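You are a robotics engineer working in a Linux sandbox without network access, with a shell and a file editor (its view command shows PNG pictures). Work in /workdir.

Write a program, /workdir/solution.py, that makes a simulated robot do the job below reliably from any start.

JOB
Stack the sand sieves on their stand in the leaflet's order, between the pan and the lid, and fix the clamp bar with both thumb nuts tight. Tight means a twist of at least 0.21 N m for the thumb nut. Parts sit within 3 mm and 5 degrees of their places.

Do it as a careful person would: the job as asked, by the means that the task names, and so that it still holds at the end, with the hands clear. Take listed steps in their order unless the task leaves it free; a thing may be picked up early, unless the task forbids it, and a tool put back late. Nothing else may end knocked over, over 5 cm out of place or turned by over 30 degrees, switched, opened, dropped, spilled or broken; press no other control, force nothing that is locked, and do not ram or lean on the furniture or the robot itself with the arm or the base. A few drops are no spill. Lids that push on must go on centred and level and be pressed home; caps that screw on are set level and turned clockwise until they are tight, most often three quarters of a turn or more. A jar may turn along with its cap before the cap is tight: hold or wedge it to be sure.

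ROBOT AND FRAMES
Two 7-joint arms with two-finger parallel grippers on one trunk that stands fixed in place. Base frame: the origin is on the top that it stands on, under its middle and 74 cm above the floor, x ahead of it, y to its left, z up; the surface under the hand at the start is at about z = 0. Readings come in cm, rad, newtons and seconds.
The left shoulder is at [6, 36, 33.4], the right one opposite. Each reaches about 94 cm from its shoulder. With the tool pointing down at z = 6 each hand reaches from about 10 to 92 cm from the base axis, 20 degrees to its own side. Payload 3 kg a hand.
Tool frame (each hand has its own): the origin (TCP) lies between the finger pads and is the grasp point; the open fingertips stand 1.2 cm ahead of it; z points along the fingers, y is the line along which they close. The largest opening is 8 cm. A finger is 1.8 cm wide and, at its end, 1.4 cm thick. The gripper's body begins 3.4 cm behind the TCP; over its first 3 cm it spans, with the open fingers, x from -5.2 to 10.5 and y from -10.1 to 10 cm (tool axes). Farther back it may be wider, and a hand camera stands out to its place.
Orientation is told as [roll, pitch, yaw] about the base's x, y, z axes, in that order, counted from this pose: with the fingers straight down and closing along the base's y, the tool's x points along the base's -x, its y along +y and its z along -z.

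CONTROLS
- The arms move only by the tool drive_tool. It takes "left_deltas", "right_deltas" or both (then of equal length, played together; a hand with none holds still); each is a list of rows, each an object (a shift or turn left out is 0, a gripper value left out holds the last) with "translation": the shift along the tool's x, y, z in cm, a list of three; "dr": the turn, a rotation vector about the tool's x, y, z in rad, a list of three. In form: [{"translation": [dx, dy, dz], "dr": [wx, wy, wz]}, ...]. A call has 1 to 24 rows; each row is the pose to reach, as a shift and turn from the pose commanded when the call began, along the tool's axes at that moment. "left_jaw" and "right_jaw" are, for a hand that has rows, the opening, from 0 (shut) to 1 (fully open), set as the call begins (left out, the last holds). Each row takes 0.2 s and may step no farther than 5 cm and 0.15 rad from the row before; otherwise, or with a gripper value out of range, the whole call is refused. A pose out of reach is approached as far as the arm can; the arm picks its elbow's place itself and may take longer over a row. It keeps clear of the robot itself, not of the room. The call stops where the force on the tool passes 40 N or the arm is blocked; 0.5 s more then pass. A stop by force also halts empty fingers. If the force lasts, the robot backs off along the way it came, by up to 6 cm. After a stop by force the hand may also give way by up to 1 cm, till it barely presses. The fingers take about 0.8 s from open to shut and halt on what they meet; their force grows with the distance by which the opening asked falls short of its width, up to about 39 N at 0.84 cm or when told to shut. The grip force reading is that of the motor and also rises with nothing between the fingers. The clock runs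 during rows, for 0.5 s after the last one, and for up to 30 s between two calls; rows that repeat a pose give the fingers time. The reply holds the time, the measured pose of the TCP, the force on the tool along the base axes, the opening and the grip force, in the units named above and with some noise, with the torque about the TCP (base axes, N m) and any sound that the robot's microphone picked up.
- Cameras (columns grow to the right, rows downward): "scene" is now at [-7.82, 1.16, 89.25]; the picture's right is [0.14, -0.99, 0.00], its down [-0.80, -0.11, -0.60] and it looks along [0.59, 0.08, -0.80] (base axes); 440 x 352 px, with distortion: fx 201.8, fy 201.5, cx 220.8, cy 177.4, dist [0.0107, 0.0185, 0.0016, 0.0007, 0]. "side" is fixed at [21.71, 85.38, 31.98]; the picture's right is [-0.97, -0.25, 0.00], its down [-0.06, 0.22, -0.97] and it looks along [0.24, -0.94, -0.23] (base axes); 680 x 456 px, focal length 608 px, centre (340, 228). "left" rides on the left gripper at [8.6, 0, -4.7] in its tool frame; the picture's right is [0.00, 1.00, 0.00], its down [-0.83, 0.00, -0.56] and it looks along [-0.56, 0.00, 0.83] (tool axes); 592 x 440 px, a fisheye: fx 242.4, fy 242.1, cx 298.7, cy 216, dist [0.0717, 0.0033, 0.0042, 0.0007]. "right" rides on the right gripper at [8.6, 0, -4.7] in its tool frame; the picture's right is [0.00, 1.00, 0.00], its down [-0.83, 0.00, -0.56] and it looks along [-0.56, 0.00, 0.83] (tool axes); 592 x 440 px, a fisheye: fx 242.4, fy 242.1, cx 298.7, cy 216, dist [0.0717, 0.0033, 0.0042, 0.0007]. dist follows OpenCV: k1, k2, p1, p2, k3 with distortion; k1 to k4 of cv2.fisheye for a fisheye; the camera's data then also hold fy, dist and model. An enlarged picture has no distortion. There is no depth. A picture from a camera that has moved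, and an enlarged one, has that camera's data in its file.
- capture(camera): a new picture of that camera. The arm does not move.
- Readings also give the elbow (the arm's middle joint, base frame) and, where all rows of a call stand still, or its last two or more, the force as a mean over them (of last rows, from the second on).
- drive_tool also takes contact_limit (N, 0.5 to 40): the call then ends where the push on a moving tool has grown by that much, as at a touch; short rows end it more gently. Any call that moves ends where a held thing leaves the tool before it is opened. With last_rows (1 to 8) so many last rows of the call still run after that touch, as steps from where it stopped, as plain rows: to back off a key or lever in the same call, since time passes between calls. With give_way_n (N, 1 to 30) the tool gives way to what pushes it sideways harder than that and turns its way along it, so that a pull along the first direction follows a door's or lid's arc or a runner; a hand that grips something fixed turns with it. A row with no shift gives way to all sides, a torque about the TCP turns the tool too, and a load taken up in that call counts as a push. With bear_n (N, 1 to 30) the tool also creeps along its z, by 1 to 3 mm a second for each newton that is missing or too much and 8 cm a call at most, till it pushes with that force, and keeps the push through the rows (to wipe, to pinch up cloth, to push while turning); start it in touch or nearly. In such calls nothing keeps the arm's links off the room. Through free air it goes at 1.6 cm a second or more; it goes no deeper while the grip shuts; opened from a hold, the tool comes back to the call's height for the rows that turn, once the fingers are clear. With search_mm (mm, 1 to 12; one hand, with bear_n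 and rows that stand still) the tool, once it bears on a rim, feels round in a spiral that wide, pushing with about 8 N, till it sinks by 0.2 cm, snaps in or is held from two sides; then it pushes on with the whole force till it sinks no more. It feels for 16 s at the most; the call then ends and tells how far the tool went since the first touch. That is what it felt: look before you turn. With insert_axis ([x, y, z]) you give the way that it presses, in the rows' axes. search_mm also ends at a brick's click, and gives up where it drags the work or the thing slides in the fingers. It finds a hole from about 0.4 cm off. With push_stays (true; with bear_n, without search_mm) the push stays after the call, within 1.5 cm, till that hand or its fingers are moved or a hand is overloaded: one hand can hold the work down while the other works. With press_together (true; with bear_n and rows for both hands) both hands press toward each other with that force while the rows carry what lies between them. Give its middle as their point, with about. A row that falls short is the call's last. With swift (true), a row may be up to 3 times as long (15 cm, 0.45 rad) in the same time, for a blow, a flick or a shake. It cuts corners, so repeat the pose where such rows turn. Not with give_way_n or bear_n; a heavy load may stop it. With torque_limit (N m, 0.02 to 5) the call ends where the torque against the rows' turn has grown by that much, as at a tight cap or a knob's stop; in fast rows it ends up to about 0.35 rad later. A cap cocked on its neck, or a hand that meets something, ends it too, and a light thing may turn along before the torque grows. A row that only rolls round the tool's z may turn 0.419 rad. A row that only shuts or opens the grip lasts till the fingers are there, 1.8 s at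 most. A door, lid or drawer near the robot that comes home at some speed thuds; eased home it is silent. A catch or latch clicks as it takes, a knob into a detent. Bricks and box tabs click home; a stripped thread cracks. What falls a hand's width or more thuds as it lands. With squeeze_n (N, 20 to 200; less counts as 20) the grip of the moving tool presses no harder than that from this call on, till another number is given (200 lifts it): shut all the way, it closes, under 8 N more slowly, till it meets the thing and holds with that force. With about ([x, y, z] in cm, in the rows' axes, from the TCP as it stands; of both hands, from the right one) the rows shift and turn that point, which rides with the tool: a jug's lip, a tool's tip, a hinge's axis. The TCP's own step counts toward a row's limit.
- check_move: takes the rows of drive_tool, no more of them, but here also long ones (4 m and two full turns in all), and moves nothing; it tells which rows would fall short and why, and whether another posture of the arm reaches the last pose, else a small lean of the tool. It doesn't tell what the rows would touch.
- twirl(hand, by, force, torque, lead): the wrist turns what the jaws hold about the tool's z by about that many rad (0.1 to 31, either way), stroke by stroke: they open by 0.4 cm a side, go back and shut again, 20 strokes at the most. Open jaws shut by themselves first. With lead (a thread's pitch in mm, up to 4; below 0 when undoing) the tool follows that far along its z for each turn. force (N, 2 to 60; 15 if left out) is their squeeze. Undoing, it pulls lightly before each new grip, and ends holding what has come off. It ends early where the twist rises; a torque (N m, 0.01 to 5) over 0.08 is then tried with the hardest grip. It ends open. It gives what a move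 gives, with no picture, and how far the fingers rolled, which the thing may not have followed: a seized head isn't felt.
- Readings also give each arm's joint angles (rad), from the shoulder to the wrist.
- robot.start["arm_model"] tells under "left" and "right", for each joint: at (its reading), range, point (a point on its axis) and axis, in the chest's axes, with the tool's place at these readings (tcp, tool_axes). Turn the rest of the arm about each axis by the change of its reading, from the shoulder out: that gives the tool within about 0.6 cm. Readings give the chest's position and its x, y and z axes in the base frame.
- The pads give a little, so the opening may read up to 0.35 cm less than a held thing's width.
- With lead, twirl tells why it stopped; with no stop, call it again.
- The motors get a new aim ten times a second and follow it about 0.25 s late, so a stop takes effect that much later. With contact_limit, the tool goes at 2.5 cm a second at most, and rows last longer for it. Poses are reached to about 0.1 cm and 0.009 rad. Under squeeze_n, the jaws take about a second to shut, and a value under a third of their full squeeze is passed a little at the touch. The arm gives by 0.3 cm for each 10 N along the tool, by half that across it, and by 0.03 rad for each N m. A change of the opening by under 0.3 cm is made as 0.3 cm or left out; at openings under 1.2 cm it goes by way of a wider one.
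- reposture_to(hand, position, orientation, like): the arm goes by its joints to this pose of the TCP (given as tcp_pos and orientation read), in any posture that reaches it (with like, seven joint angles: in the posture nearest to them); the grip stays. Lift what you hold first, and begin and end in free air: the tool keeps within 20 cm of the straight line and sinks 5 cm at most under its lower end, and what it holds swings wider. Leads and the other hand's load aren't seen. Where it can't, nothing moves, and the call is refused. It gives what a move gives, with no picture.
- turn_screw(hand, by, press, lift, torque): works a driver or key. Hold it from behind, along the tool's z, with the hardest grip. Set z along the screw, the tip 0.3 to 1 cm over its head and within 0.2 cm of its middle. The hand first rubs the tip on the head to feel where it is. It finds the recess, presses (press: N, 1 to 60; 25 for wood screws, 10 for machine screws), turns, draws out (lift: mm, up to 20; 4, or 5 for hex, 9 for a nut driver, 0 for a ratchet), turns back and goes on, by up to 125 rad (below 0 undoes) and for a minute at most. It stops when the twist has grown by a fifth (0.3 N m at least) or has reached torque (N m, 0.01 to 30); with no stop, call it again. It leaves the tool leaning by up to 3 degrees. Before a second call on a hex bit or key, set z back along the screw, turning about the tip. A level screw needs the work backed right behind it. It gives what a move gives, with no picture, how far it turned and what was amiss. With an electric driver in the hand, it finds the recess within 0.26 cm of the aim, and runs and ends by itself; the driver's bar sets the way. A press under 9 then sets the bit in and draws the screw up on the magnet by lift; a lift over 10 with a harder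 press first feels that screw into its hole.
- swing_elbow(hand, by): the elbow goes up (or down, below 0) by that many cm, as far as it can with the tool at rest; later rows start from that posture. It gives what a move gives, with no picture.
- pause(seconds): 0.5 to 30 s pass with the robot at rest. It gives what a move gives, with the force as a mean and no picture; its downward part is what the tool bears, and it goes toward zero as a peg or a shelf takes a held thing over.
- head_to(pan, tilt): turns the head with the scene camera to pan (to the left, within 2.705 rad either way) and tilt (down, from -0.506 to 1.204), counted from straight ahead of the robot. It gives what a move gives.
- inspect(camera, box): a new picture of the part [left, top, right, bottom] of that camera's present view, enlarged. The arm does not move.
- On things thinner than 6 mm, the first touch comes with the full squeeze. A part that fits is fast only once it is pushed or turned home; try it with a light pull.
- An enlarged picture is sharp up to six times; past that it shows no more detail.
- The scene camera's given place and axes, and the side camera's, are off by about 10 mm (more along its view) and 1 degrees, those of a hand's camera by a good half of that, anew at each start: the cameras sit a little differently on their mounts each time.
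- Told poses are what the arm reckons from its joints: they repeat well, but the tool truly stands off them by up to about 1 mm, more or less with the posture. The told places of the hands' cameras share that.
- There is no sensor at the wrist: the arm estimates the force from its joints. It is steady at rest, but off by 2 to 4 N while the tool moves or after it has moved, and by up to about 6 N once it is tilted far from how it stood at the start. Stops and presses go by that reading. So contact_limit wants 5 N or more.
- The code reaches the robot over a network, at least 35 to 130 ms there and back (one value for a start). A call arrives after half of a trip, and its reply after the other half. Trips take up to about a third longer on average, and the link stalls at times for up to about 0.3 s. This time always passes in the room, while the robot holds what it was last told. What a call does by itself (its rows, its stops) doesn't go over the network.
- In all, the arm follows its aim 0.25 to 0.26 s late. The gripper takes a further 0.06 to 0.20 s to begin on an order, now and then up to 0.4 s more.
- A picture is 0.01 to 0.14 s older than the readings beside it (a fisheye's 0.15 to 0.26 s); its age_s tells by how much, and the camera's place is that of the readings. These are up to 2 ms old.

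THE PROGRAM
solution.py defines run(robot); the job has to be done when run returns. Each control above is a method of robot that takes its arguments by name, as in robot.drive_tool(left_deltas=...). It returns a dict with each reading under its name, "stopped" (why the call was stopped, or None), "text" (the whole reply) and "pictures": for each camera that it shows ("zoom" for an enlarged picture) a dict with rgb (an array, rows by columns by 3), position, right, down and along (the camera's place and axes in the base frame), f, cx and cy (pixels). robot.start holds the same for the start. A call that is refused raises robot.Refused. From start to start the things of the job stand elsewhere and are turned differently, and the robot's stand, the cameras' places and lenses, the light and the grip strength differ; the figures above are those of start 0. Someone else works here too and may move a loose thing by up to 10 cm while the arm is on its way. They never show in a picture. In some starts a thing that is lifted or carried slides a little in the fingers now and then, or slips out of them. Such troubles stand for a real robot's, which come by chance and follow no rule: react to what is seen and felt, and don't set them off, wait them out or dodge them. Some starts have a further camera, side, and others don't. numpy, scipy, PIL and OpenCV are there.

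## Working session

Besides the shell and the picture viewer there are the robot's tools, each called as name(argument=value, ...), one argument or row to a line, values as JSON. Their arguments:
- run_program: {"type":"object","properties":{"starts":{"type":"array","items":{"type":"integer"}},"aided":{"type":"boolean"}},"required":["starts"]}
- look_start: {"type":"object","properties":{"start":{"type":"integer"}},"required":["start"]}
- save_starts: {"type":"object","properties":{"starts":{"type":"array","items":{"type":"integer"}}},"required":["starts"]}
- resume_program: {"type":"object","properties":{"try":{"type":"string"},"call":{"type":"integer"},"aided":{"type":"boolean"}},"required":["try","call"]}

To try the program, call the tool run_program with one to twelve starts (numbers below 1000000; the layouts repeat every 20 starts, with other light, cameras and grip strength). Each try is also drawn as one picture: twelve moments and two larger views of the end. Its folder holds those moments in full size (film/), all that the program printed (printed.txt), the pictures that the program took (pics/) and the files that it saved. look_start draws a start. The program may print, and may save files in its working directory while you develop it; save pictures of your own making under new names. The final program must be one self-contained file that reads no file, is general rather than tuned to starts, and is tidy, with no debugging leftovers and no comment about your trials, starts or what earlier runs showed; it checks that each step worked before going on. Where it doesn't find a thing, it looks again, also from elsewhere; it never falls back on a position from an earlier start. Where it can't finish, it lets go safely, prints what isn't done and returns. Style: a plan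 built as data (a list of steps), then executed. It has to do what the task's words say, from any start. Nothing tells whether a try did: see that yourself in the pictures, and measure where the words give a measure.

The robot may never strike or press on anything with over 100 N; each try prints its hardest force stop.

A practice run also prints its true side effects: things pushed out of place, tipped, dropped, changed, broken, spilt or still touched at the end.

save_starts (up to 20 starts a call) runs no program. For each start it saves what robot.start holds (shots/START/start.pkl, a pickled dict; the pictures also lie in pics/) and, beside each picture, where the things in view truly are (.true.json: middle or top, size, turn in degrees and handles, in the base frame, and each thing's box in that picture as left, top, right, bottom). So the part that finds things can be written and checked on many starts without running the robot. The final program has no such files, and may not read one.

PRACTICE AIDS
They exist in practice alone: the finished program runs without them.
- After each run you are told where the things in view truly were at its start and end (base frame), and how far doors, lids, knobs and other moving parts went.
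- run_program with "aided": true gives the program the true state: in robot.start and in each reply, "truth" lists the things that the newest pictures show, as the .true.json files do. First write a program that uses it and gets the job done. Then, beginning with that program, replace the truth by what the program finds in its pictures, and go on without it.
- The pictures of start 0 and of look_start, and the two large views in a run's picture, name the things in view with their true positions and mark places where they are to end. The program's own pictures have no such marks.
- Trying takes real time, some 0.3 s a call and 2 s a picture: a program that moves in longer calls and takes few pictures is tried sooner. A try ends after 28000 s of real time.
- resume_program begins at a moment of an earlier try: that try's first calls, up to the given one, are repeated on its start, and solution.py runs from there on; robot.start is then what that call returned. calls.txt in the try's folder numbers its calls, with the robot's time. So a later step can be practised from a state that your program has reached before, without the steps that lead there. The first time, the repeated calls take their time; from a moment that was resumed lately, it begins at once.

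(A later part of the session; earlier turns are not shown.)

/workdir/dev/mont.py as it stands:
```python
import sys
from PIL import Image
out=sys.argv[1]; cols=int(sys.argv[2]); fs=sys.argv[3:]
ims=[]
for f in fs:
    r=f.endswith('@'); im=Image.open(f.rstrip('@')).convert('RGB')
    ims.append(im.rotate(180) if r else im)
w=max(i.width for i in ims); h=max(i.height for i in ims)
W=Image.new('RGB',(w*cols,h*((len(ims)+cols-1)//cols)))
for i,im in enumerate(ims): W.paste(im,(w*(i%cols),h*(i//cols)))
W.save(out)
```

```bash
cd /workdir; cat dev/logger.py dev/x1.py dev/x6.py dev/build.sh; cat dev/pick.py
```

```text
import time, pickle, json
np.set_printoptions(precision=2,suppress=True,linewidth=220)
T0=time.time()
LOG=open('log.txt','w')
_print=print
def log(*a): _print('%.0f'%(time.time()-T0),*a,file=LOG,flush=True)
def say(*a): print('%.0f'%(time.time()-T0),*a); log('SAY',*a)
class Logged:
    def __init__(s,r): s.r=r; s.start=r.start; s.Refused=r.Refused; s.n=0; s.last=None
    def __getattr__(s,name):
        f=getattr(s.r,name)
        def call(**k):
            s.n+=1
            short={a:(np.round(v[-1].get('translation',[0]),2).tolist(),np.round(v[-1].get('dr',[0]),3).tolist(),len(v)) if a.endswith('deltas') else np.round(v,2).tolist() if isinstance(v,(list,float)) else v for a,v in k.items()}
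            try: rep=f(**k)
            except s.Refused as e:
                s.n-=1; log(s.n,name,short,'REFUSED',e); raise
            side=k.get('hand') or ('left' if 'left_deltas' in k else 'right' if 'right_deltas' in k else None)
            odd=[l for l in rep['text'].split('\n') if not l.startswith(('left_','right_','chest','head','time','left joints','right joints'))]
            s.last=rep
            if 'truth' in rep: s.truth=rep['truth']
            extra=''
            if side and side+'_tcp_pos' in rep: extra='t%.1f p%s o%s q%s F%s T%s w%s g%s'%(rep['time'],rep[side+'_tcp_pos'],rep[side+'_orientation'],np.array(rep[side+'_joint angles']),rep[side+'_force'],rep[side+'_ft_torque'],rep[side+'_opening'],rep[side+'_grip_force'])
            log(s.n,name,short,'->',extra,odd if name not in('inspect','capture') else '')
            return rep
        return call
def truth_of(j,name):
    t=getattr(j.robot,'truth',None) or j.robot.start.get('truth') or []
    t=t['things'] if isinstance(t,dict) else t
    return [(x['centre'],x['yaw'],x.get('tilt')) for x in t if name in x['name']]
def snap(j,tag):
    d=dict(room=(j.room.floor,j.room.stand,j.room.leaflet),wanted=[k.name for k in j.wanted],sides=j.stud_sides,homes=[(p.kind.name,p.pose) for p in j.homes],handled=[k.name for k in j.handled],
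           loose=[(p.kind.name,p.pose,p.label_seen) for p in j.loose],stack=[k.name for k in j.stack],
           arms=[(a.mount,a.aim,a.parked,a.way_out,a.held and (a.held.kind.name,a.held.pose,a.held.label_seen,a.held.in_hand)) for a in j.arms],
           start={k:v for k,v in j.robot.start.items() if k!='truth'},call=j.robot.n)
    d['start']['pictures']={k:dict(v,rgb=np.zeros_like(v['rgb'])) for k,v in d['start']['pictures'].items() if k in('left','right')}
    import gzip; pickle.dump(d,gzip.open(f'snap_{tag}.pkl.gz','wb')); log('SNAP',tag,'call',j.robot.n)
def restore(robot,path,call=None):
    import gzip; d=pickle.load(gzip.open(path)); now=robot.start; r=Logged(robot); r.start=d['start']; r.n=(call or d["call"])+1; j=Job(r)
    K={k.name:k for k in j.wanted}
    j.room.floor,j.room.stand,j.room.leaflet=d['room']; j.wanted=[K[n] for n in d['wanted']]; j.stud_sides=d['sides']; j.homes=[Part(K[n],p) for n,p in d.get('homes',[])]; j.handled={K[n] for n in d.get('handled',[])}
    j.loose=[Part(K[n],*a) for n,*a in d['loose']]; j.stack=[K[n] for n in d['stack']]
    rep=robot.pause(seconds=0.5)
    for a,(m,aim,pk,wo,h) in zip(j.arms,d['arms']):
        a.read(rep); a.mount,a.aim,a.parked,a.way_out=m,aim,pk,wo; a.held=h and Part(K[h[0]],h[1],h[2],False,h[3])
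    return j
def print(*a):
    log('PRINT',*a); _print('%.0f'%(time.time()-T0),*a)
def say(*a): log('SAY',*a)
def go(j,first=0,last=99):
    for n,step in list(enumerate(PLAN))[first:last]:
        log('STEP',n,step.goal)
        if not carry_out(j,step):
            j.give_up(); print('Not done from',n,step.goal); return
        snap(j,str(n+1))
    print('done', j.robot.n)
def run(robot):
    go(Job(Logged(robot)))
import glob,gzip
def quick(robot):
    """a job with the calibration of an earlier run of this start"""
    for f in sorted(glob.glob('/workdir/runs/03[12]_*/snap_5.pkl.gz'))[::-1]:
        d=pickle.load(gzip.open(f))
        if np.allclose(d['start']['pictures']['left']['position'],robot.start['pictures']['left']['position']): break
    else: raise SystemExit('no snapshot')
    j=Job(Logged(robot)); j.clear_hands(); K={k.name:k for k in j.wanted}
    j.room.floor,j.room.stand,j.room.leaflet=d['room']; j.wanted=[K[n] for n in d['wanted']]; j.stud_sides=d['sides']
    for a,x in zip(j.arms,d['arms']): a.mount=x[0]
    return j
def told(j,kind):
    name={'pan':'sieve pan','lid':'sieve lid'}.get(kind.name,kind.name)
    return truth_of(j,name)
def inject(j,rng,chance):
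    dropped=set(); hover=Job.hover; recover=Job.recover; search=Job.search_part
    def dropping(self,arm,seat,kind):
        key=(kind.name,len(self.wanted))
        if arm.held and key not in dropped and (rng.random()<chance or kind is BAR):
            share=rng.uniform(0.1,0.8); a=arm.aim[:3,3]; b=j.room.stand[:3,3]+[6,0,0]
            p=a*(1-share)+b*share; p[2]=min(26,10+30*share)
            if np.linalg.norm((p-arm.chain.shoulder)[:2])<30: p[0]+=8
            if not j.visit(arm,downward(p,np.pi)): j.visit(arm,downward(p+[5,0,10],np.pi))
            arm.drive(arm.aim@pose(axes=turn([*rng.uniform(-0.55,0.55,2),0])))
            arm.drive(shifted(arm.aim,[*rng.uniform(-3,3,2),5]),step=2.5,**{arm.side+'_jaw':1.0})
            arm.set_jaws(0,6); j.robot.capture(camera='scene'); print('DROP',kind.name,told(j,kind),j.robot.n)
            snap(j,'drop%d'%len(j.wanted))
        dropped.add(key)
        return hover(self,arm,seat,kind)
    Job.hover=dropping
    for name in ('put_back','hand_over','pick_up','search_part','survey_tumbled'):
        def wrapf(f,name):
            def g(self,*a):
                log('ENTER',name,j.wanted[0].name)
                r=f(self,*a)
                if name in('put_back','hand_over'):
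                    j.robot.capture(camera='scene'); print(' ',name,told(j,j.wanted[0]))
                return r
            return g
        setattr(Job,name,wrapf(getattr(Job,name),name))
def go_on(j,first):
    whole=True
    for n,step in list(enumerate(PLAN))[first:]:
        if n==12 and not whole: break
        log('STEP',n,step.goal)
        if not carry_out(j,step):
            j.give_up(); print('FAILED',n,step.goal); whole=False
            for a in j.arms:
                if a.held: a.set_jaws(8); a.held=None
            if n>=12 or n==5: return
            j.wanted.pop(0)
        snap(j,str(n+1))
    print('done',whole,j.robot.n)
def run(robot):
    j=quick(robot); rng=np.random.default_rng(SEED+int(abs(robot.start['left_tcp_pos'][0]*100)))
    inject(j,rng,CHANCE); go_on(j,5)
SEED,CHANCE=2,0.5
def print(*a):
    log('PRINT',*a)
    if time.time()-T0>3600 and 'Trouble' in a[0]: raise SystemExit('out of time')
    if a[0] in('FAILED','done'): _print(*a)
#!/bin/bash
cd /workdir; cat src/*.py "$@" > solution.py; python3 -m py_compile solution.py && wc -l solution.py
"""pick.py run regex [nth[,nth]] ... : the picture taken last before matching log lines"""
import sys,re,glob,os,subprocess
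out=[]; A=sys.argv[1:]
for run,rx,nth in zip(A[::3],A[1::3],A[2::3]):
    run='/workdir/runs/'+run; L=open(run+'/log.txt').read().split('\n')
    pics=sorted((p for p in glob.glob(run+'/pics/*.png') if not os.path.basename(p).startswith('000_')),key=lambda p:int(os.path.basename(p).split('_')[0]))
    k=-1; hits=[]
    for l in L:
        if re.match(r'\d+ \d+ (inspect|capture) ',l) and 'REFUSED' not in l: k+=1
        if re.search(rx,l): hits.append(pics[k])
    for n in nth.split(','): out.append(hits[int(n)]); print(out[-1])
subprocess.run(['python3','/workdir/dev/mont.py','/workdir/view/m.png','3',*out])
```

```bash
cd /workdir; grep -E 'SAY|PRINT|STEP|ENTER' runs/036_start1/log.txt | cut -c1-150 | awk '$1>340' | head -70
```

```text
348 PRINT Trouble in 'set the pan on the stand': the right arm stopped at [ 39.6 -14.6  19.3]: stopped (right hand): the held thing left the tool; the
361 SAY   find pan 0.00
361 ENTER survey_tumbled pan
366 SAY   tumbled pan 1 0.67 [23.58 -8.8   4.01] 154
389 SAY   tumbled pan 2 0.42 [24.06 -9.29  2.06] 162
389 ENTER pick_up pan
389 ENTER search_part pan
400 SAY   find yellow sieve 0.00
401 SAY   find yellow sieve 0.00
403 SAY   find yellow sieve 0.00
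404 SAY   find yellow sieve 0.00
406 SAY   find lid 0.72
414 SAY   find clamp bar 0.91
415 SAY   find thumb nut 0.81
418 SAY   find thumb nut 0.91
458 ENTER survey_tumbled pan
477 SAY   tumbled pan 1 0.53 [ 49.79 -30.     2.07] 90
493 SAY   tumbled pan 2 0.42 [ 48.88 -26.79   4.33] 68
494 SAY   tumbled pan 1 0.21 [ 23.55 -15.05   1.55] 136
495 SAY   tumbled pan 1 0.16 [ 32.7  -42.38   1.  ] 154
496 SAY   tumbled pan 1 0.37 [ 39.09 -44.61   2.93] 67
497 SAY   tumbled pan 1 0.47 [ 26.08 -27.59   2.45] 89
498 SAY   tumbled pan 1 0.48 [ 31.54 -49.61   2.59] 56
520 SAY   find blue sieve 0.78
522 SAY   find green sieve 0.85
524 SAY   find yellow sieve 0.77
527 SAY   find purple sieve 0.79
529 SAY   find red sieve 0.79
545 ENTER survey_tumbled pan
567 SAY   tumbled pan 1 0.48 [38.11 56.39  0.45] 107
568 SAY   tumbled pan 1 0.56 [67.26 49.31  2.98] 40
569 SAY   tumbled pan 1 0.26 [24.9  26.86  1.76] 99
571 SAY   tumbled pan 1 0.59 [33.56 55.26  2.33] 80
572 SAY   tumbled pan 1 0.08 [22.24 21.6   1.57] 124
573 SAY   tumbled pan 1 0.70 [25.38 55.32  2.23] 85
629 ENTER survey_tumbled pan
654 SAY   tumbled pan 1 0.81 [ 42.79 -12.37   2.39] 0
677 SAY   tumbled pan 2 0.85 [ 42.78 -12.37   2.4 ] 0
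696 SAY   find pan 0.72
703 SAY   find pan 0.00
703 PRINT Trouble in 'set the pan on the stand': the pan is not between the fingers
722 SAY   find pan 0.00
722 ENTER survey_tumbled pan
725 SAY   tumbled pan 1 0.65 [23.58 -8.8   4.02] 154
741 SAY   tumbled pan 2 0.52 [24.18 -8.78  0.77] 177
741 ENTER pick_up pan
741 ENTER search_part pan
754 SAY   find yellow sieve 0.00
756 SAY   find yellow sieve 0.00
757 SAY   find yellow sieve 0.00
759 SAY   find yellow sieve 0.00
762 SAY   find lid 0.71
769 SAY   find clamp bar 0.95
771 SAY   find thumb nut 0.77
773 SAY   find thumb nut 0.89
796 ENTER survey_tumbled pan
817 SAY   tumbled pan 1 0.51 [ 49.72 -30.     2.13] 90
839 SAY   tumbled pan 2 0.36 [ 48.64 -28.     2.19] 75
841 SAY   tumbled pan 1 0.21 [ 23.61 -14.78   1.04] 138
844 SAY   tumbled pan 1 0.19 [ 32.76 -42.47   0.94] 154
846 SAY   tumbled pan 1 0.56 [ 39.09 -44.85   2.69] 68
849 SAY   tumbled pan 1 0.47 [ 31.57 -49.48   2.76] 56
850 SAY   tumbled pan 1 0.13 [ 23.72 -43.3    1.56] 156
865 SAY   find blue sieve 0.77
867 SAY   find green sieve 0.85
868 SAY   find yellow sieve 0.78
870 SAY   find purple sieve 0.79
871 SAY   find red sieve 0.79
916 ENTER survey_tumbled pan
933 SAY   tumbled pan 1 0.37 [37.3  55.88  3.4 ] 104
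```

```bash
cd /workdir; python3 dev/pick.py 036_start1 'tumbled pan 2 0.85' 0 036_start1 'find pan 0.72' 0 036_start1 'not between the fingers' 0 036_start1 'shut to 6.42' 0 036_start6 'not between the fingers' 0,1 >/dev/null; grep -B12 'not between the fingers' runs/036_start1/log.txt | head -14 | cut -c1-260; grep -B8 'shut to 6.42' runs/036_start1/log.txt | cut -c1-260
```

```text
677 SAY   tumbled pan 2 0.85 [ 42.78 -12.37   2.4 ] 0
691 176 reposture_to {'hand': 'right', 'position': [42.78, -12.37, 10.5], 'orientation': [0.0, 0.0, -0.0], 'like': [-0.18, 0.19, 0.7, 2.6, -0.31, 0.41, 0.79]} -> t339.5 p[42.76, -12.37, 10.52] o[0.0, -0.002, 0.003] q[-0.13  0.18  0.65  2.6  -0.28  0.41  0.77] 
693 177 drive_tool {'right_deltas': ([0, 0, 0], [0], 1), 'right_jaw': 0.91} -> t340.9 p[42.76, -12.37, 10.51] o[-0.002, 0.0, 0.003] q[-0.13  0.18  0.65  2.6  -0.28  0.41  0.77] F[0.9, 0.1, 1.6] T[0.01, 0.11, 0.06] w7.33 g0.2 []
694 178 pause {'seconds': 0.5} ->  []
695 179 inspect {'camera': 'right', 'box': [241, 147, 372, 264]} ->  
696 SAY   find pan 0.72
696 180 check_move {'right_deltas': ([0.05, -0.02, 8.23], [0.0, 0.0, 0.0], 3)} ->  ['every row is in reach']
697 181 drive_tool {'right_deltas': ([0.05, -0.02, 0.0], [0.0, 0.0, 0.0], 1)} -> t343.0 p[42.76, -12.37, 10.52] o[-0.002, 0.0, 0.003] q[-0.13  0.18  0.65  2.6  -0.28  0.41  0.77] F[0.8, 0.2, 1.6] T[-0.01, 0.09, 0.05] w7.33 g0.0 []
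700 182 drive_tool {'right_deltas': ([0.0, 0.0, 8.23], [0.0, 0.0, 0.0], 3), 'contact_limit': 10} -> t346.9 p[42.75, -12.43, 2.29] o[0.0, -0.002, 0.003] q[ 0.08  0.45  0.36  2.52 -0.67  0.25  1.06] F[1.3, 1.8, 1.9] T[-0.05, 0.29, 0.09] w7.33 g0.0 []
701 183 pause {'seconds': 0.5} ->  []
703 184 inspect {'camera': 'right', 'box': [220, 256, 406, 372]} ->  
703 SAY   find pan 0.00
703 PRINT Trouble in 'set the pan on the stand': the pan is not between the fingers
--
137 59 drive_tool {'right_deltas': ([0.26, 0.29, 0.0], [0.0, 0.0, 0.0], 1)} -> t78.2 p[24.41, -8.67, 24.01] o[-0.001, 0.003, -2.607] q[ 0.74 -0.58  0.26  2.87  0.19  0.84 -2.84] F[-1.0, 0.6, 1.3] T[-0.16, 0.0, 0.06] w7.28 g0.0 []
144 60 drive_tool {'right_deltas': ([-0.0, 0.0, 20.5], [0.0, 0.0, 0.0], 7), 'contact_limit': 10} -> t86.9 p[24.37, -8.7, 3.52] o[-0.003, 0.003, -2.607] q[ 0.79  0.23  0.07  2.88 -0.45  0.03 -2.37] F[1.1, 1.8, 1.4] T[-0.12, 0.15, 0.08] w7.28 g0.1 []
146 61 pause {'seconds': 0.5} ->  []
148 62 inspect {'camera': 'right', 'box': [200, 196, 420, 351]} ->  
151 SAY   refit pan 0.62 [24.35 -8.7   0.52] 180
153 63 drive_tool {'right_deltas': ([-0.03, -0.03, 0.03], [0.0, 0.0, 0.0], 1), 'contact_limit': 10} -> t91.7 p[24.38, -8.71, 3.53] o[-0.001, 0.003, -2.607] q[ 0.79  0.23  0.07  2.88 -0.45  0.03 -2.37] F[1.0, 1.8, 1.2] T[-0.12, 0.15, 0.09] w7.28 g0.1 []
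156 64 drive_tool {'right_deltas': ([0, 0, 0], [0], 5), 'right_jaw': 0.0} -> t93.7 p[24.34, -8.73, 3.43] o[0.0, -0.005, -2.608] q[ 0.78  0.23  0.09  2.88 -0.44  0.04 -2.38] F[-0.2, -1.2, 1.8] T[-0.33, -0.06, -0.07] w6.42 g21.4 []
159 65 drive_tool {'right_deltas': ([0, 0, 0], [0], 4), 'right_jaw': 0.91} -> t95.3 p[24.37, -8.7, 3.46] o[0.0, -0.005, -2.608] q[ 0.77  0.23  0.09  2.88 -0.44  0.04 -2.38] F[-0.5, 0.8, 0.1] T[-0.05, 0.02, -0.09] w7.33 g0.0 []
159 PRINT Trouble in 'set the pan on the stand': the fingers shut to 6.42 cm on the pan
```

View /workdir/view/m.png

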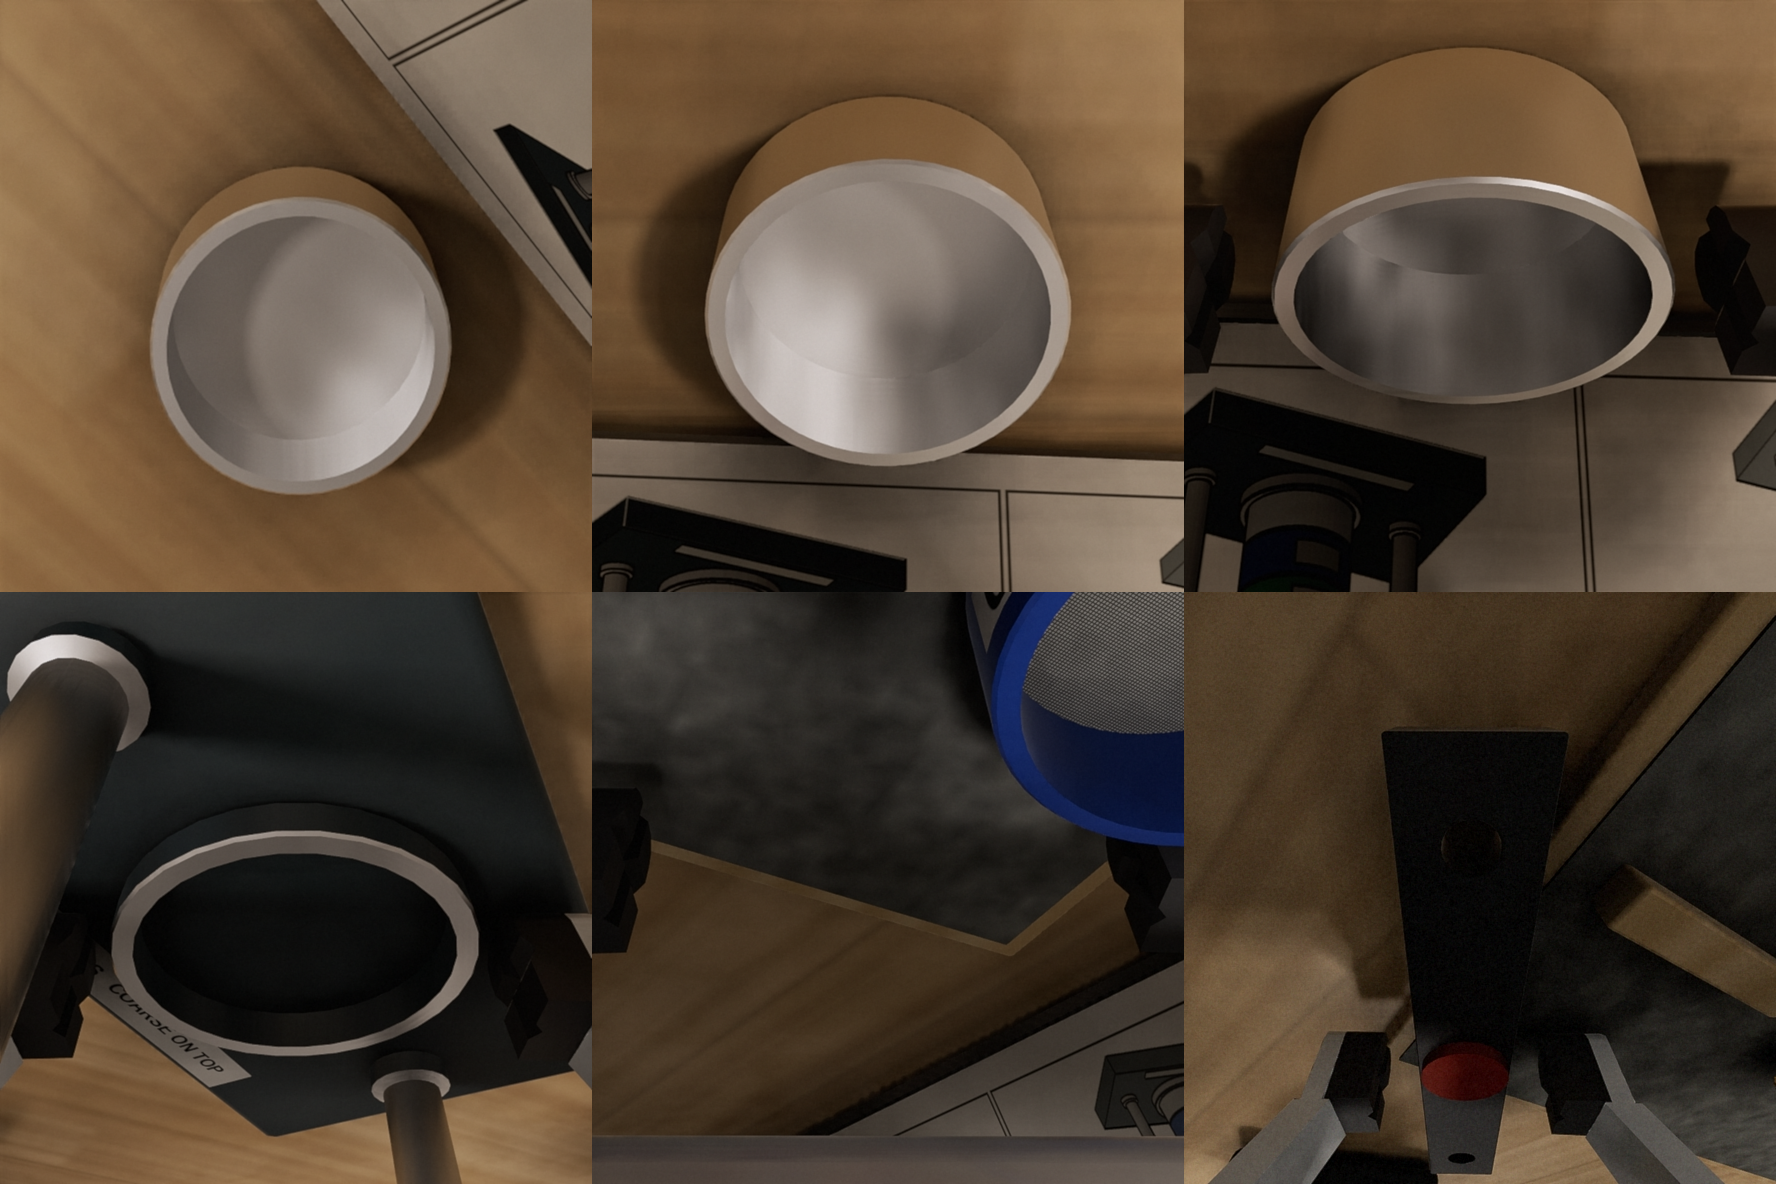

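```bash
cd /workdir; for s in 9 15 13 10; do echo "== $s"; grep -E 'SAY|PRINT' runs/036_start$s/log.txt | grep -B3 -m1 'no hand can take' | cut -c1-130; done; grep -E 'DROP|Trouble' runs/036_start15/log.txt | head -12 | cut -c1-140;  grep -E 'DROP|Trouble' runs/036_start9/log.txt | head -4 | cut -c1-140; python3 dev/pick.py 036_start9 'no hand can take' 0 036_start15 'no hand can take' 0 036_start13 'no hand can take' 0 036_start10 'no hand can take' 0 >/dev/null; ls runs/036_start9/*.gz; sed -n 1,40p dev/t_plan2.py
```

```text
== 9
789 SAY   find thumb nut 0.00
840 SAY   tumbled green sieve 1 0.93 [36.04  1.19  3.57] 36
875 SAY   tumbled green sieve 2 0.90 [36.09  1.12  3.48] 35
880 PRINT Trouble in 'stack the leaflet's sieve no. 2': no hand can take the green sieve from where it lies to its place
== 15
1053 SAY   find thumb nut 0.00
1113 SAY   tumbled red sieve 1 0.86 [33.38  8.02  3.51] 42
1136 SAY   tumbled red sieve 2 0.89 [33.41  8.    3.45] 42
1143 PRINT Trouble in 'stack the leaflet's sieve no. 5': no hand can take the red sieve from where it lies to its place
== 13
1501 SAY   tumbled lid 1 0.21 [ 49.29 -32.46   1.74] 93
1556 SAY   tumbled lid 1 0.87 [33.69 -1.92  0.54] 136
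1575 SAY   tumbled lid 2 0.89 [33.69 -2.02  0.45] 136
1575 PRINT Trouble in 'put on the lid': no hand can take the lid from where it lies to its place
== 10
1245 SAY   find thumb nut 0.90
1246 SAY   find thumb nut 0.75
1252 SAY   find clamp bar 0.96
1252 PRINT Trouble in 'lay the clamp bar over the studs': no hand can take the clamp bar from where it lies to its place
181 PRINT DROP blue sieve [([39.8, 11.1, 2.1], 121.0, 23)] 83
186 PRINT Trouble in 'stack the leaflet's sieve no. 1': the blue sieve is not seen in the fingers
717 PRINT DROP purple sieve [([30.7, 10.0, 1.3], 34.0, 0)] 272
728 PRINT Trouble in 'stack the leaflet's sieve no. 4': the purple sieve is not seen in the fingers
1008 PRINT DROP red sieve [([33.3, 7.2, 2.5], -98.0, 42)] 360
1015 PRINT Trouble in 'stack the leaflet's sieve no. 5': the red sieve is not seen in the fingers
1143 PRINT Trouble in 'stack the leaflet's sieve no. 5': no hand can take the red sieve from where it lies to its place
1287 PRINT Trouble in 'stack the leaflet's sieve no. 5': no hand can take the red sieve from where it lies to its place
1418 PRINT Trouble in 'stack the leaflet's sieve no. 5': no hand can take the red sieve from where it lies to its place
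1520 PRINT Trouble in 'stack the leaflet's sieve no. 5': no hand can take the red sieve from where it lies to its place
1636 PRINT Trouble in 'stack the leaflet's sieve no. 5': no hand can take the red sieve from where it lies to its place
1781 PRINT Trouble in 'stack the leaflet's sieve no. 5': no hand can take the red sieve from where it lies to its place
168 PRINT DROP blue sieve [([39.3, 4.1, 1.4], -45.0, 3)] 82
179 PRINT Trouble in 'stack the leaflet's sieve no. 1': the blue sieve is not seen in the fingers
436 PRINT Trouble in 'stack the leaflet's sieve no. 1': the blue sieve swivelled in the fingers by 3 degrees
720 PRINT DROP green sieve [([36.1, 0.3, 2.4], 174.0, 36)] 257
runs/036_start9/snap_10.pkl.gz
runs/036_start9/snap_11.pkl.gz
runs/036_start9/snap_12.pkl.gz
runs/036_start9/snap_6.pkl.gz
runs/036_start9/snap_7.pkl.gz
runs/036_start9/snap_8.pkl.gz
runs/036_start9/snap_9.pkl.gz
runs/036_start9/snap_drop5.pkl.gz
runs/036_start9/snap_drop8.pkl.gz
runs/036_start9/snap_drop9.pkl.gz
import sys; sys.path.insert(0,'dev')
from t_plan import *
for s in map(int,sys.argv[1:]):
    j=make(s); j.clear_hands(); j.room.leaflet=j.true_leaflet; j.room.stand,j.room.floor=j.true_stand,TRAVEL_FLOOR; out=[]
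    for giver in j.arms:
        t0=time.time(); taker=j.other(giver); j.clear_hands(); j.visit(giver,downward((35,25*giver.sign,10.5),np.pi))
        giver.held=Part(BAR if s%2 else PAN,np.eye(4),False,True,pose([0,0,1.75],turn([0,-np.pi,0])@FINGERS_DOWN))
        taker.set_jaws=lambda *a:None; j.look_closely=lambda *a:False
        try: j.hand_over(giver)
        except Trouble as e: out.append((giver.side,str(e)[:30],giver.tool[:3,3].round(),giver.joints.round(1),taker.joints.round(1),'%.0fs'%(time.time()-t0)))
        giver.held=None
        try: j.park(giver)
        except Trouble as e: out.append('!!'+str(e))
    for o in out: print(s,*o)
```

View /workdir/view/m.png

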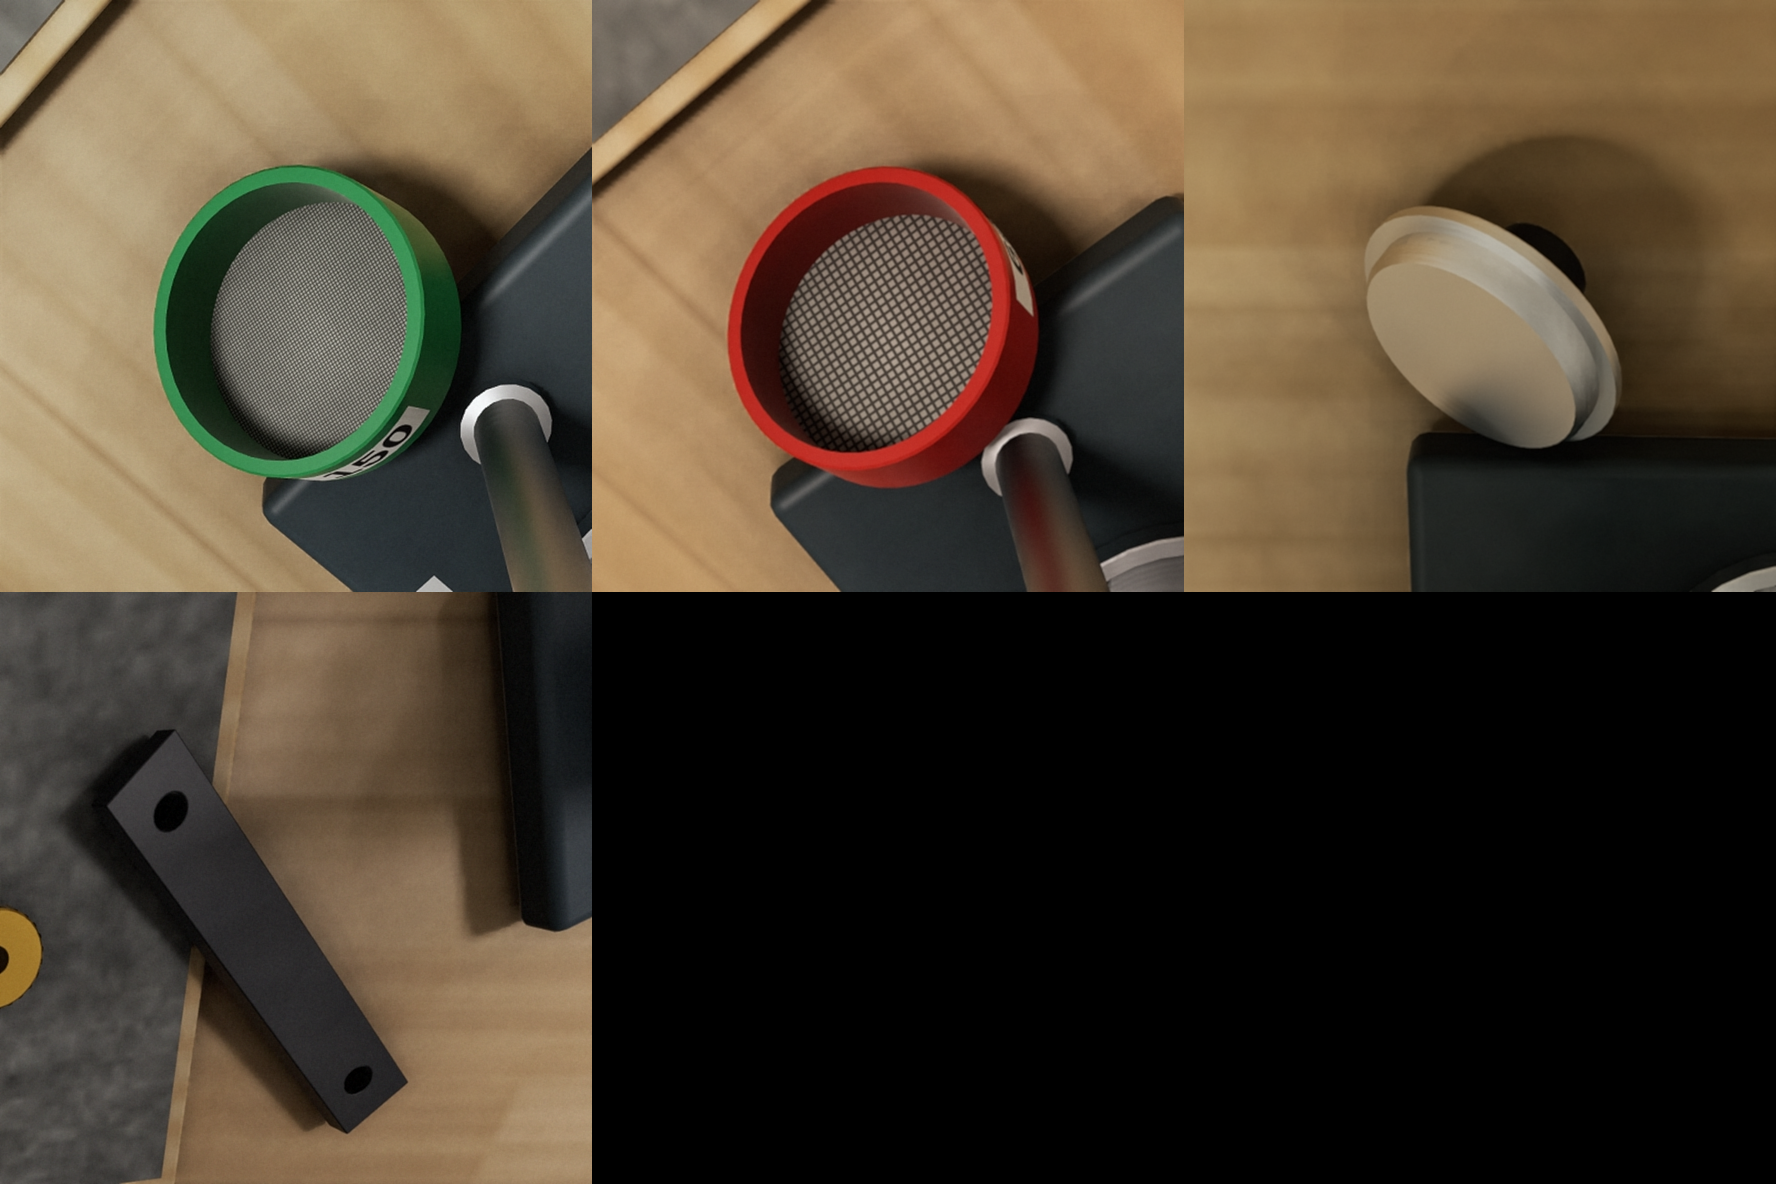

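```bash
cd /workdir; grep -H 'held thing left' runs/0[123]*/log.txt | grep -v PRINT | sed -E 's/runs\/([^/]*)\/log.txt:[0-9]+ ([0-9]+) ([a-z_]+) .* -> t([0-9.]+) p(\[[^]]*\]).*/\1 \2 \3 t\4 \5/' | cut -c1-90; grep -E 'PRINT|SAY' runs/036_start13/log.txt | awk '$1>1270 && $1<1400' | cut -c1-120; grep -B6 'met something' runs/036_start13/log.txt | cut -c1-330
```

```text
029_start2 110 reposture_to t153.0 [38.36, 21.91, 10.55]
029_start2 567 drive_tool t880.4 [34.24, -34.92, 10.55]
031_start5 449 drive_tool t681.3 [37.78, -29.76, 8.07]
032_start11 218 drive_tool t276.4 [43.62, 34.18, 10.5]
032_start13 240 reposture_to t306.6 [34.88, -3.07, 25.84]
033_start8 103 drive_tool t138.0 [29.75, -20.14, 10.51]
034_start10 57 drive_tool t69.3 [36.24, 20.99, 10.56]
034_start12 74 drive_tool t94.6 [29.64, -35.11, 10.47]
035_start11 306 drive_tool t454.4 [28.11, 32.66, 9.57]
035_start11 643 reposture_to t1004.1 [40.55, 25.72, 12.57]
035_start11 1058 reposture_to t1806.2 [37.62, -25.72, 14.86]
035_start12 159 drive_tool t214.7 [31.13, 34.7, 10.47]
035_start14 1173 drive_tool t2176.5 [28.23, -29.48, 10.76]
035_start8 351 drive_tool t520.5 [36.86, 18.92, 10.53]
035_start8 483 reposture_to t722.8 [40.03, 26.11, 14.39]
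036_start1 116 reposture_to t198.4 [39.56, -14.55, 19.29]
036_start10 312 drive_tool t451.1 [31.02, 29.58, 10.51]
036_start13 529 reposture_to t765.0 [34.65, -4.83, 25.64]
036_start5 227 drive_tool t300.0 [31.8, 14.83, 10.24]
1274 SAY   homed [0.05 0.01 0.83]
1277 SAY   touch [0.04 0.   0.05] [0.5 2.1 1.9]
1283 SAY   find red sieve 0.91
1283 SAY   after red sieve [ 0.06 -0.04  0.07] 0.1
1301 SAY   find lid 0.68
1308 SAY   find clamp bar 0.97
1310 SAY   find thumb nut 0.90
1312 SAY   find thumb nut 0.99
1322 SAY   find lid 0.69
1324 PRINT Trouble in 'put on the lid': the hand met something on its way down to the lid
1340 SAY   find lid 0.00
1346 SAY   find lid 0.69
1355 SAY   find clamp bar 0.97
1357 SAY   find thumb nut 0.90
1359 SAY   find thumb nut 0.97
1367 SAY   find lid 0.72
1372 SAY   find lid 0.72
1391 PRINT Trouble in 'put on the lid': the right arm stopped at [34.6 -4.8 25.6]: stopped (right hand): the held thing 
1320 489 pause {'seconds': 0.5} ->  ['stops so far: 1']
1322 490 inspect {'camera': 'right', 'box': [217, 195, 401, 332]} ->  
1322 SAY   find lid 0.69
1322 491 check_move {'right_deltas': ([-0.05, -0.03, 2.92], [0.0, 0.0, -0.0], 1)} ->  ['every row is in reach']
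1323 492 drive_tool {'right_deltas': ([-0.05, -0.03, 0.0], [0.0, 0.0, -0.0], 1)} -> t721.2 p[22.7, -35.82, 6.32] o[0.001, 0.003, 2.447] q[ 0.58  0.11 -0.86  2.96 -2.49 -0.13 -0.23] F[-0.5, -1.0, -1.3] T[0.07, 0.04, -0.19] w3.86 g0.1 ['stops so far: 1']
1324 493 drive_tool {'right_deltas': ([0.0, 0.0, 2.92], [0.0, 0.0, 0.0], 1), 'contact_limit': 10} -> t721.9 p[22.7, -35.82, 6.32] o[0.001, 0.003, 2.447] q[ 0.58  0.11 -0.86  2.96 -2.49 -0.13 -0.23] F[-0.6, -1.1, -1.3] T[0.07, 0.03, -0.18] w3.86 g0.0 ['stops so far: 2', "stopped in row 1 (right hand): the arm was blocked (arm nea
1324 PRINT Trouble in 'put on the lid': the hand met something on its way down to the lid
```

```bash
cd /workdir; grep -B2 'met something' runs/036_start13/log.txt | cut -c300-700; echo; grep -h 'arm was blocked' runs/03[1-6]*/log.txt | grep -v PRINT | sed -E 's/.* p(\[[^]]*\]) .* q(\[[^]]*\]) .*blocked(.*)/\1 \2 \3/' | cut -c1-220; for d in runs/0[23]*; do n=$(grep -c 'not seen in the fingers' $d/log.txt 2>/dev/null); m=$(grep -c DROP $d/log.txt 2>/dev/null); [ "$n" != "$m" ] && echo -n "$d:$n/$m "; done
```

```text
): the arm was blocked (arm near the robot's body); the commanded pose is now the measured one"]


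[24.45, -46.51, 7.21] [ 0.31  0.21 -1.08  2.85 -2.33 -0.27 -0.16]  (arm near the robot's body); the commanded pose is now the measured one"]
[22.19, -44.98, 6.33] [ 0.11  0.15 -0.92  2.93 -2.35 -0.17 -0.19]  (arm near the robot's body); the commanded pose is now the measured one"]
[24.42, -46.43, 7.16] [ 0.29  0.21 -1.06  2.85 -2.34 -0.26 -0.15]  (arm near the robot's body); the commanded pose is now the measured one"]
[23.89, -46.23, 7.01] [ 0.25  0.2  -1.03  2.86 -2.35 -0.24 -0.15]  (arm near the robot's body); the commanded pose is now the measured one"]
[23.91, -46.15, 6.96] [ 0.27  0.2  -1.05  2.87 -2.34 -0.24 -0.17]  (arm near the robot's body); the commanded pose is now the measured one"]
[24.19, -46.4, 7.17] [ 0.3   0.21 -1.07  2.86 -2.34 -0.26 -0.15]  (arm near the robot's body); the commanded pose is now the measured one"]
[42.15, -22.86, 16.52] [-0.84 -0.48  1.16  2.83 -1.49 -0.05  0.12]  (arm near the robot's body); the commanded pose is now the measured one"]
[35.47, -24.34, 22.87] [ 0.94 -0.72 -0.76  2.9  -0.32  0.86  0.54]  (forearm on something outside); the commanded pose is now the measured one']
[25.85, 17.93, 10.52] [ 1.44  0.01 -1.13  2.88 -2.1  -0.23 -1.48]  (arm near the robot's body); the commanded pose is now the measured one"]
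[27.43, 17.73, 10.48] [ 1.42  0.   -1.11  2.88 -2.04 -0.17 -1.51]  (arm near the robot's body); the commanded pose is now the measured one"]
[27.5, 17.68, 10.52] [ 1.42  0.   -1.11  2.87 -2.04 -0.18 -1.51]  (arm near the robot's body); the commanded pose is now the measured one"]
[27.49, 17.68, 10.51] [ 1.41 -0.   -1.11  2.88 -2.03 -0.17 -1.52]  (arm near the robot's body); the commanded pose is now the measured one"]
[27.86, 17.63, 10.55] [ 1.41 -0.   -1.1   2.87 -2.04 -0.17 -1.48]  (arm near the robot's body); the commanded pose is now the measured one"]
[29.21, 16.75, 10.63] [ 1.41 -0.01 -1.09  2.88 -1.88 -0.13 -1.52]  (arm near the robot's body); the commanded pose is now the measured one"]
[28.61, -15.47, 6.98] [-0.59  0.1   1.16  2.97 -0.55  0.16 -2.38]  (arm near the robot's body); the commanded pose is now the measured one"]
[30.05, -21.2, 10.07] [ 1.2   0.03 -1.02  2.86 -2.06 -0.18 -1.44]  (arm near the robot's body); the commanded pose is now the measured one"]
[41.87, -21.87, 16.44] [-0.88 -0.54  1.22  2.83 -1.47 -0.11  0.03]  (arm near the robot's body); the commanded pose is now the measured one"]
[22.7, -35.82, 6.32] [ 0.58  0.11 -0.86  2.96 -2.49 -0.13 -0.23]  (arm near the robot's body); the commanded pose is now the measured one"]
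runs/033_start0:0/9 runs/033_start10:0/8 runs/033_start11:0/8 runs/033_start15:0/8 runs/033_start6:0/6 runs/033_start8:0/5 runs/034_start0:0/8 runs/034_start10:0/7 runs/034_start11:0/5 runs/034_start12:0/9 runs/034_start14:0/10 runs/034_start15:0/9 runs/034_start6:0/9 runs/034_start8:0/8 
```

```bash
cd /workdir; cat dev/util.py | cut -c1-200; cat dev/t_all.py | cut -c1-220; cat dev/ed.py; ls dev | tr '\n' ' '
```

```text
import json,glob,time,pickle,sys
import numpy as np, cv2
np.set_printoptions(precision=2,suppress=True,linewidth=200)
def src(*names):
    g={'say':lambda *a:None}
    exec(compile(''.join(open(f).read() for f in sorted(glob.glob('/workdir/src/*.py'))),'all','exec'),g); return g
def load(path):
    d=json.load(open(path.replace('.png','.json'))); d['rgb']=cv2.imread(path)[:,:,::-1].copy(); return d
def draw(v,pts,scale=1,im=None,col=(0,0,255)):
    if im is None: im=cv2.resize(np.clip(v.image,0,255).astype(np.uint8),None,fx=scale,fy=scale,interpolation=cv2.INTER_CUBIC)[:,:,::-1].copy()
    for p in v.project(pts):
        if np.all(abs(p)<5000): cv2.circle(im,tuple(int(x) for x in ((p*scale-0.5)*16)),12,col,-1,cv2.LINE_AA,4)
    return im
def sheet(ims,cols,path):
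    h=max(i.shape[0] for i in ims); w=max(i.shape[1] for i in ims)
    W=np.zeros((h*((len(ims)+cols-1)//cols),w*cols,3),np.uint8)
    for k,i in enumerate(ims): W[h*(k//cols):h*(k//cols)+i.shape[0],w*(k%cols):w*(k%cols)+i.shape[1]]=i
    cv2.imwrite(path,W)
import gzip
def snapof(path): return pickle.load(gzip.open(path))
CAM_IN_TOOL=None
def tool_of(g,v,start,side):
    lens=g['View'](start['pictures'][side]); 
    from scipy.spatial.transform import Rotation
    t0=g['pose'](start[side+'_tcp_pos'],Rotation.from_euler('xyz',start[side+'_orientation']).as_matrix()@g['FINGERS_DOWN'])
    return lens,t0
def overlay(g,v,edges,place,tint,hidden=None,reach=0.08):
    im=(255*(np.clip(v.image,0,255)/255)**0.6).astype(np.uint8)[:,:,::-1].copy()
    tr=g['EdgeTrace'](v,edges,place,tint,reach,hidden)
    draw(v,g['carry'](place,edges[:,:3]),im=im,col=(255,255,255))
    m=np.abs(tr.misses(place))
    for p,e in zip(tr.pixels,m): cv2.circle(im,tuple(int(x) for x in ((p-0.5)*16)),30,(0,255,0) if e<max(0.7,0.035*tr.scale) else (0,0,255),-1,cv2.LINE_AA,4)
    return im
from util import *
from multiprocessing import Pool
import collections
g=src(); globals().update(g); cv2.setNumThreads(1)
S=pickle.load(open('all.pkl','rb'))
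ORDER={5:PAN,6:SIEVES['blue'],7:SIEVES['green'],8:SIEVES['yellow'],9:SIEVES['purple'],10:SIEVES['red'],11:LID,12:BAR,13:NUT,15:NUT}
def centred(v,p): return np.all(np.abs(v.project(p)/v.size-0.5)<0.17)
def one(i):
    o=S[i]
    if o['whole'] or o['stand'] is None: return []
    v=View(load(o['pic']),o['mount']); res=[]; st=o['stand']; tool=o['tool']
    wide=v.size[0]/v.focal[0]
    for side in(-1,1):
        gs=carry(st,[side*6,0,19.2])
        if centred(v,gs) and wide*np.linalg.norm(gs-v.camera[:3,3])<5.5 and (o['step'] in(3,4) or o['held']):
            steps=np.arange(-4,5)*0.15
            fits=[fit(v,STUD_EDGES,GREY,level(gs+[x,y,0]),np.array([.3,.3,0,0,0,0]),FINE_REACHES) for x,y in product(steps,steps)]
            fits.sort(key=lambda m:-m[1]); p,a=fits[0]
            second=max([b for q,b in fits if apart(p,q)>0.1]+[0])
            return [('stud',i,a,second,np.linalg.norm(p[:2,3]-gs[:2]))]
    mid=carry(st,2*UP); K=ORDER.get(o['step'])
    if centred(v,mid) and 12<wide*np.linalg.norm(mid-v.camera[:3,3]) and tool[2,3]>22 and not (o['held'] and centred(v,tool[:3,3]) and wide*10<12):
        top=2+sum(ORDER[k].rise for k in range(5,min(o['step'],13)))
        stack=[(*st[:2,3],2.85,0,top)] if top>2 else []
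        p,a=fit_stand(v,st,stack,0,WIDE_REACHES)
        res.append(('stand%d'%o['step'],i,a,0,apart(p,st)))
    elif o['held'] and K and abs(o['w']-K.grip_width+0.1)<0.45:
        ih=pose([0,0,-K.grip_depth],FINGERS_DOWN@turn(UP*0))
        p,a=fit(v,K.fine_edges,K.tint,tool@ih,np.array([0.5,0.1,0.5,0.003,0.1,0.01 if K is BAR else 0]),(0.25,*FINE_REACHES),hiding_part(K,tool@ih,o['fingers']),tool[:3,:3])
        res.append(('held '+K.name,i,a,0,np.linalg.norm((p-tool@ih)[:3,3])))
        if K is not BAR and K is not NUT and tool[2,3]<23.5 and apart(tool,st)<1:
            top=2+sum(ORDER[k].rise for k in range(5,o['step'])); below=ORDER.get(o['step']-1)
            hid=hiding([*o['fingers'],*rod_posts(st),(*p[:2,3],2.85,p[2,3]-2.8,p[2,3])]); place=at_height(st,top if below else 0)
            for edges,reaches in((below.edges if below else RING,WIDE_REACHES),(below.fine_edges if below else RING,FINE_REACHES)):
                place,a=fit(v,edges,below.tint if below else GREY,place,np.array([.3,.3,.02,0,0,0]),reaches,hid)
            res.append(('seat '+K.name,i,a,0,apart(place,st)))
    return res
if __name__=='__main__':
    t=time.time()
    with Pool(2) as P: R=sum(P.map(one,range(len(S)),8),[])
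    pickle.dump(R,open('all_res.pkl','wb'))
    for name in sorted({r[0] for r in R}):
        rr=sorted([r for r in R if r[0]==name],key=lambda r:r[2])
        print(name,len(rr),'med %.2f'%np.median([r[2] for r in rr]),' '.join('%d:%.2f/%.2f/%.2f'%r[1:] for r in rr[:(25 if name=='stud' else 6)]))
    print('stud seconds',np.sort([r[3] for r in R if r[0]=='stud'])[-15:], time.time()-t)
def edit(p,*pairs):
    s=open(p).read()
    for a,b in pairs:
        if isinstance(a,tuple):
            i=s.index(a[0]); k=s.index(a[1],i); s=s[:i]+b+s[k:]; continue
        assert s.count(a)==1,(p,a,s.count(a))
        s=s.replace(a,b)
    open(p,'w').write(s)
all.pkl all_res.pkl ba0.py ba1.py base.py body.pkl build.sh ed.py fails.py geo1.py kin.py logger.py m.png mkall.py mkset.py mont.py mount_0L.npy mount_0R.npy mount_17L.npy mount_17R.npy mount_9L.npy mount_9R.npy p1.txt p2.txt pick.py res.pkl set.pkl src_b4 src_b5 src_old t_all.py t_all_show.py t_body.py t_body2.py t_body3.py t_body4.py t_body5.py t_cal.py t_cal2.py t_cal3.py t_cal4.py t_case.py t_det.py t_drop0.py t_drop1.py t_drop2.py t_drop3.py t_drop4.py t_geo.py t_held.py t_held2.py t_hue.py t_ik.py t_lab.py t_leaf.py t_lid.py t_nut.py t_plan.py t_plan2.py t_prof.py t_prof2.py t_prof3.py t_reach.py t_refit.py t_refit2.py t_refit3.py t_res.py t_set.py t_show.py t_stud.py t_sv.py t_under.py t_wall.py t_wall2.py t_wall3.py t_wall4.py t_x.py tab.py trueposes.pkl tumb.py util.py vis0.py walls.png walls2.png walls3.png x1.py x2.py x2s.py x3.py x4.py x5.py x6.py 
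```

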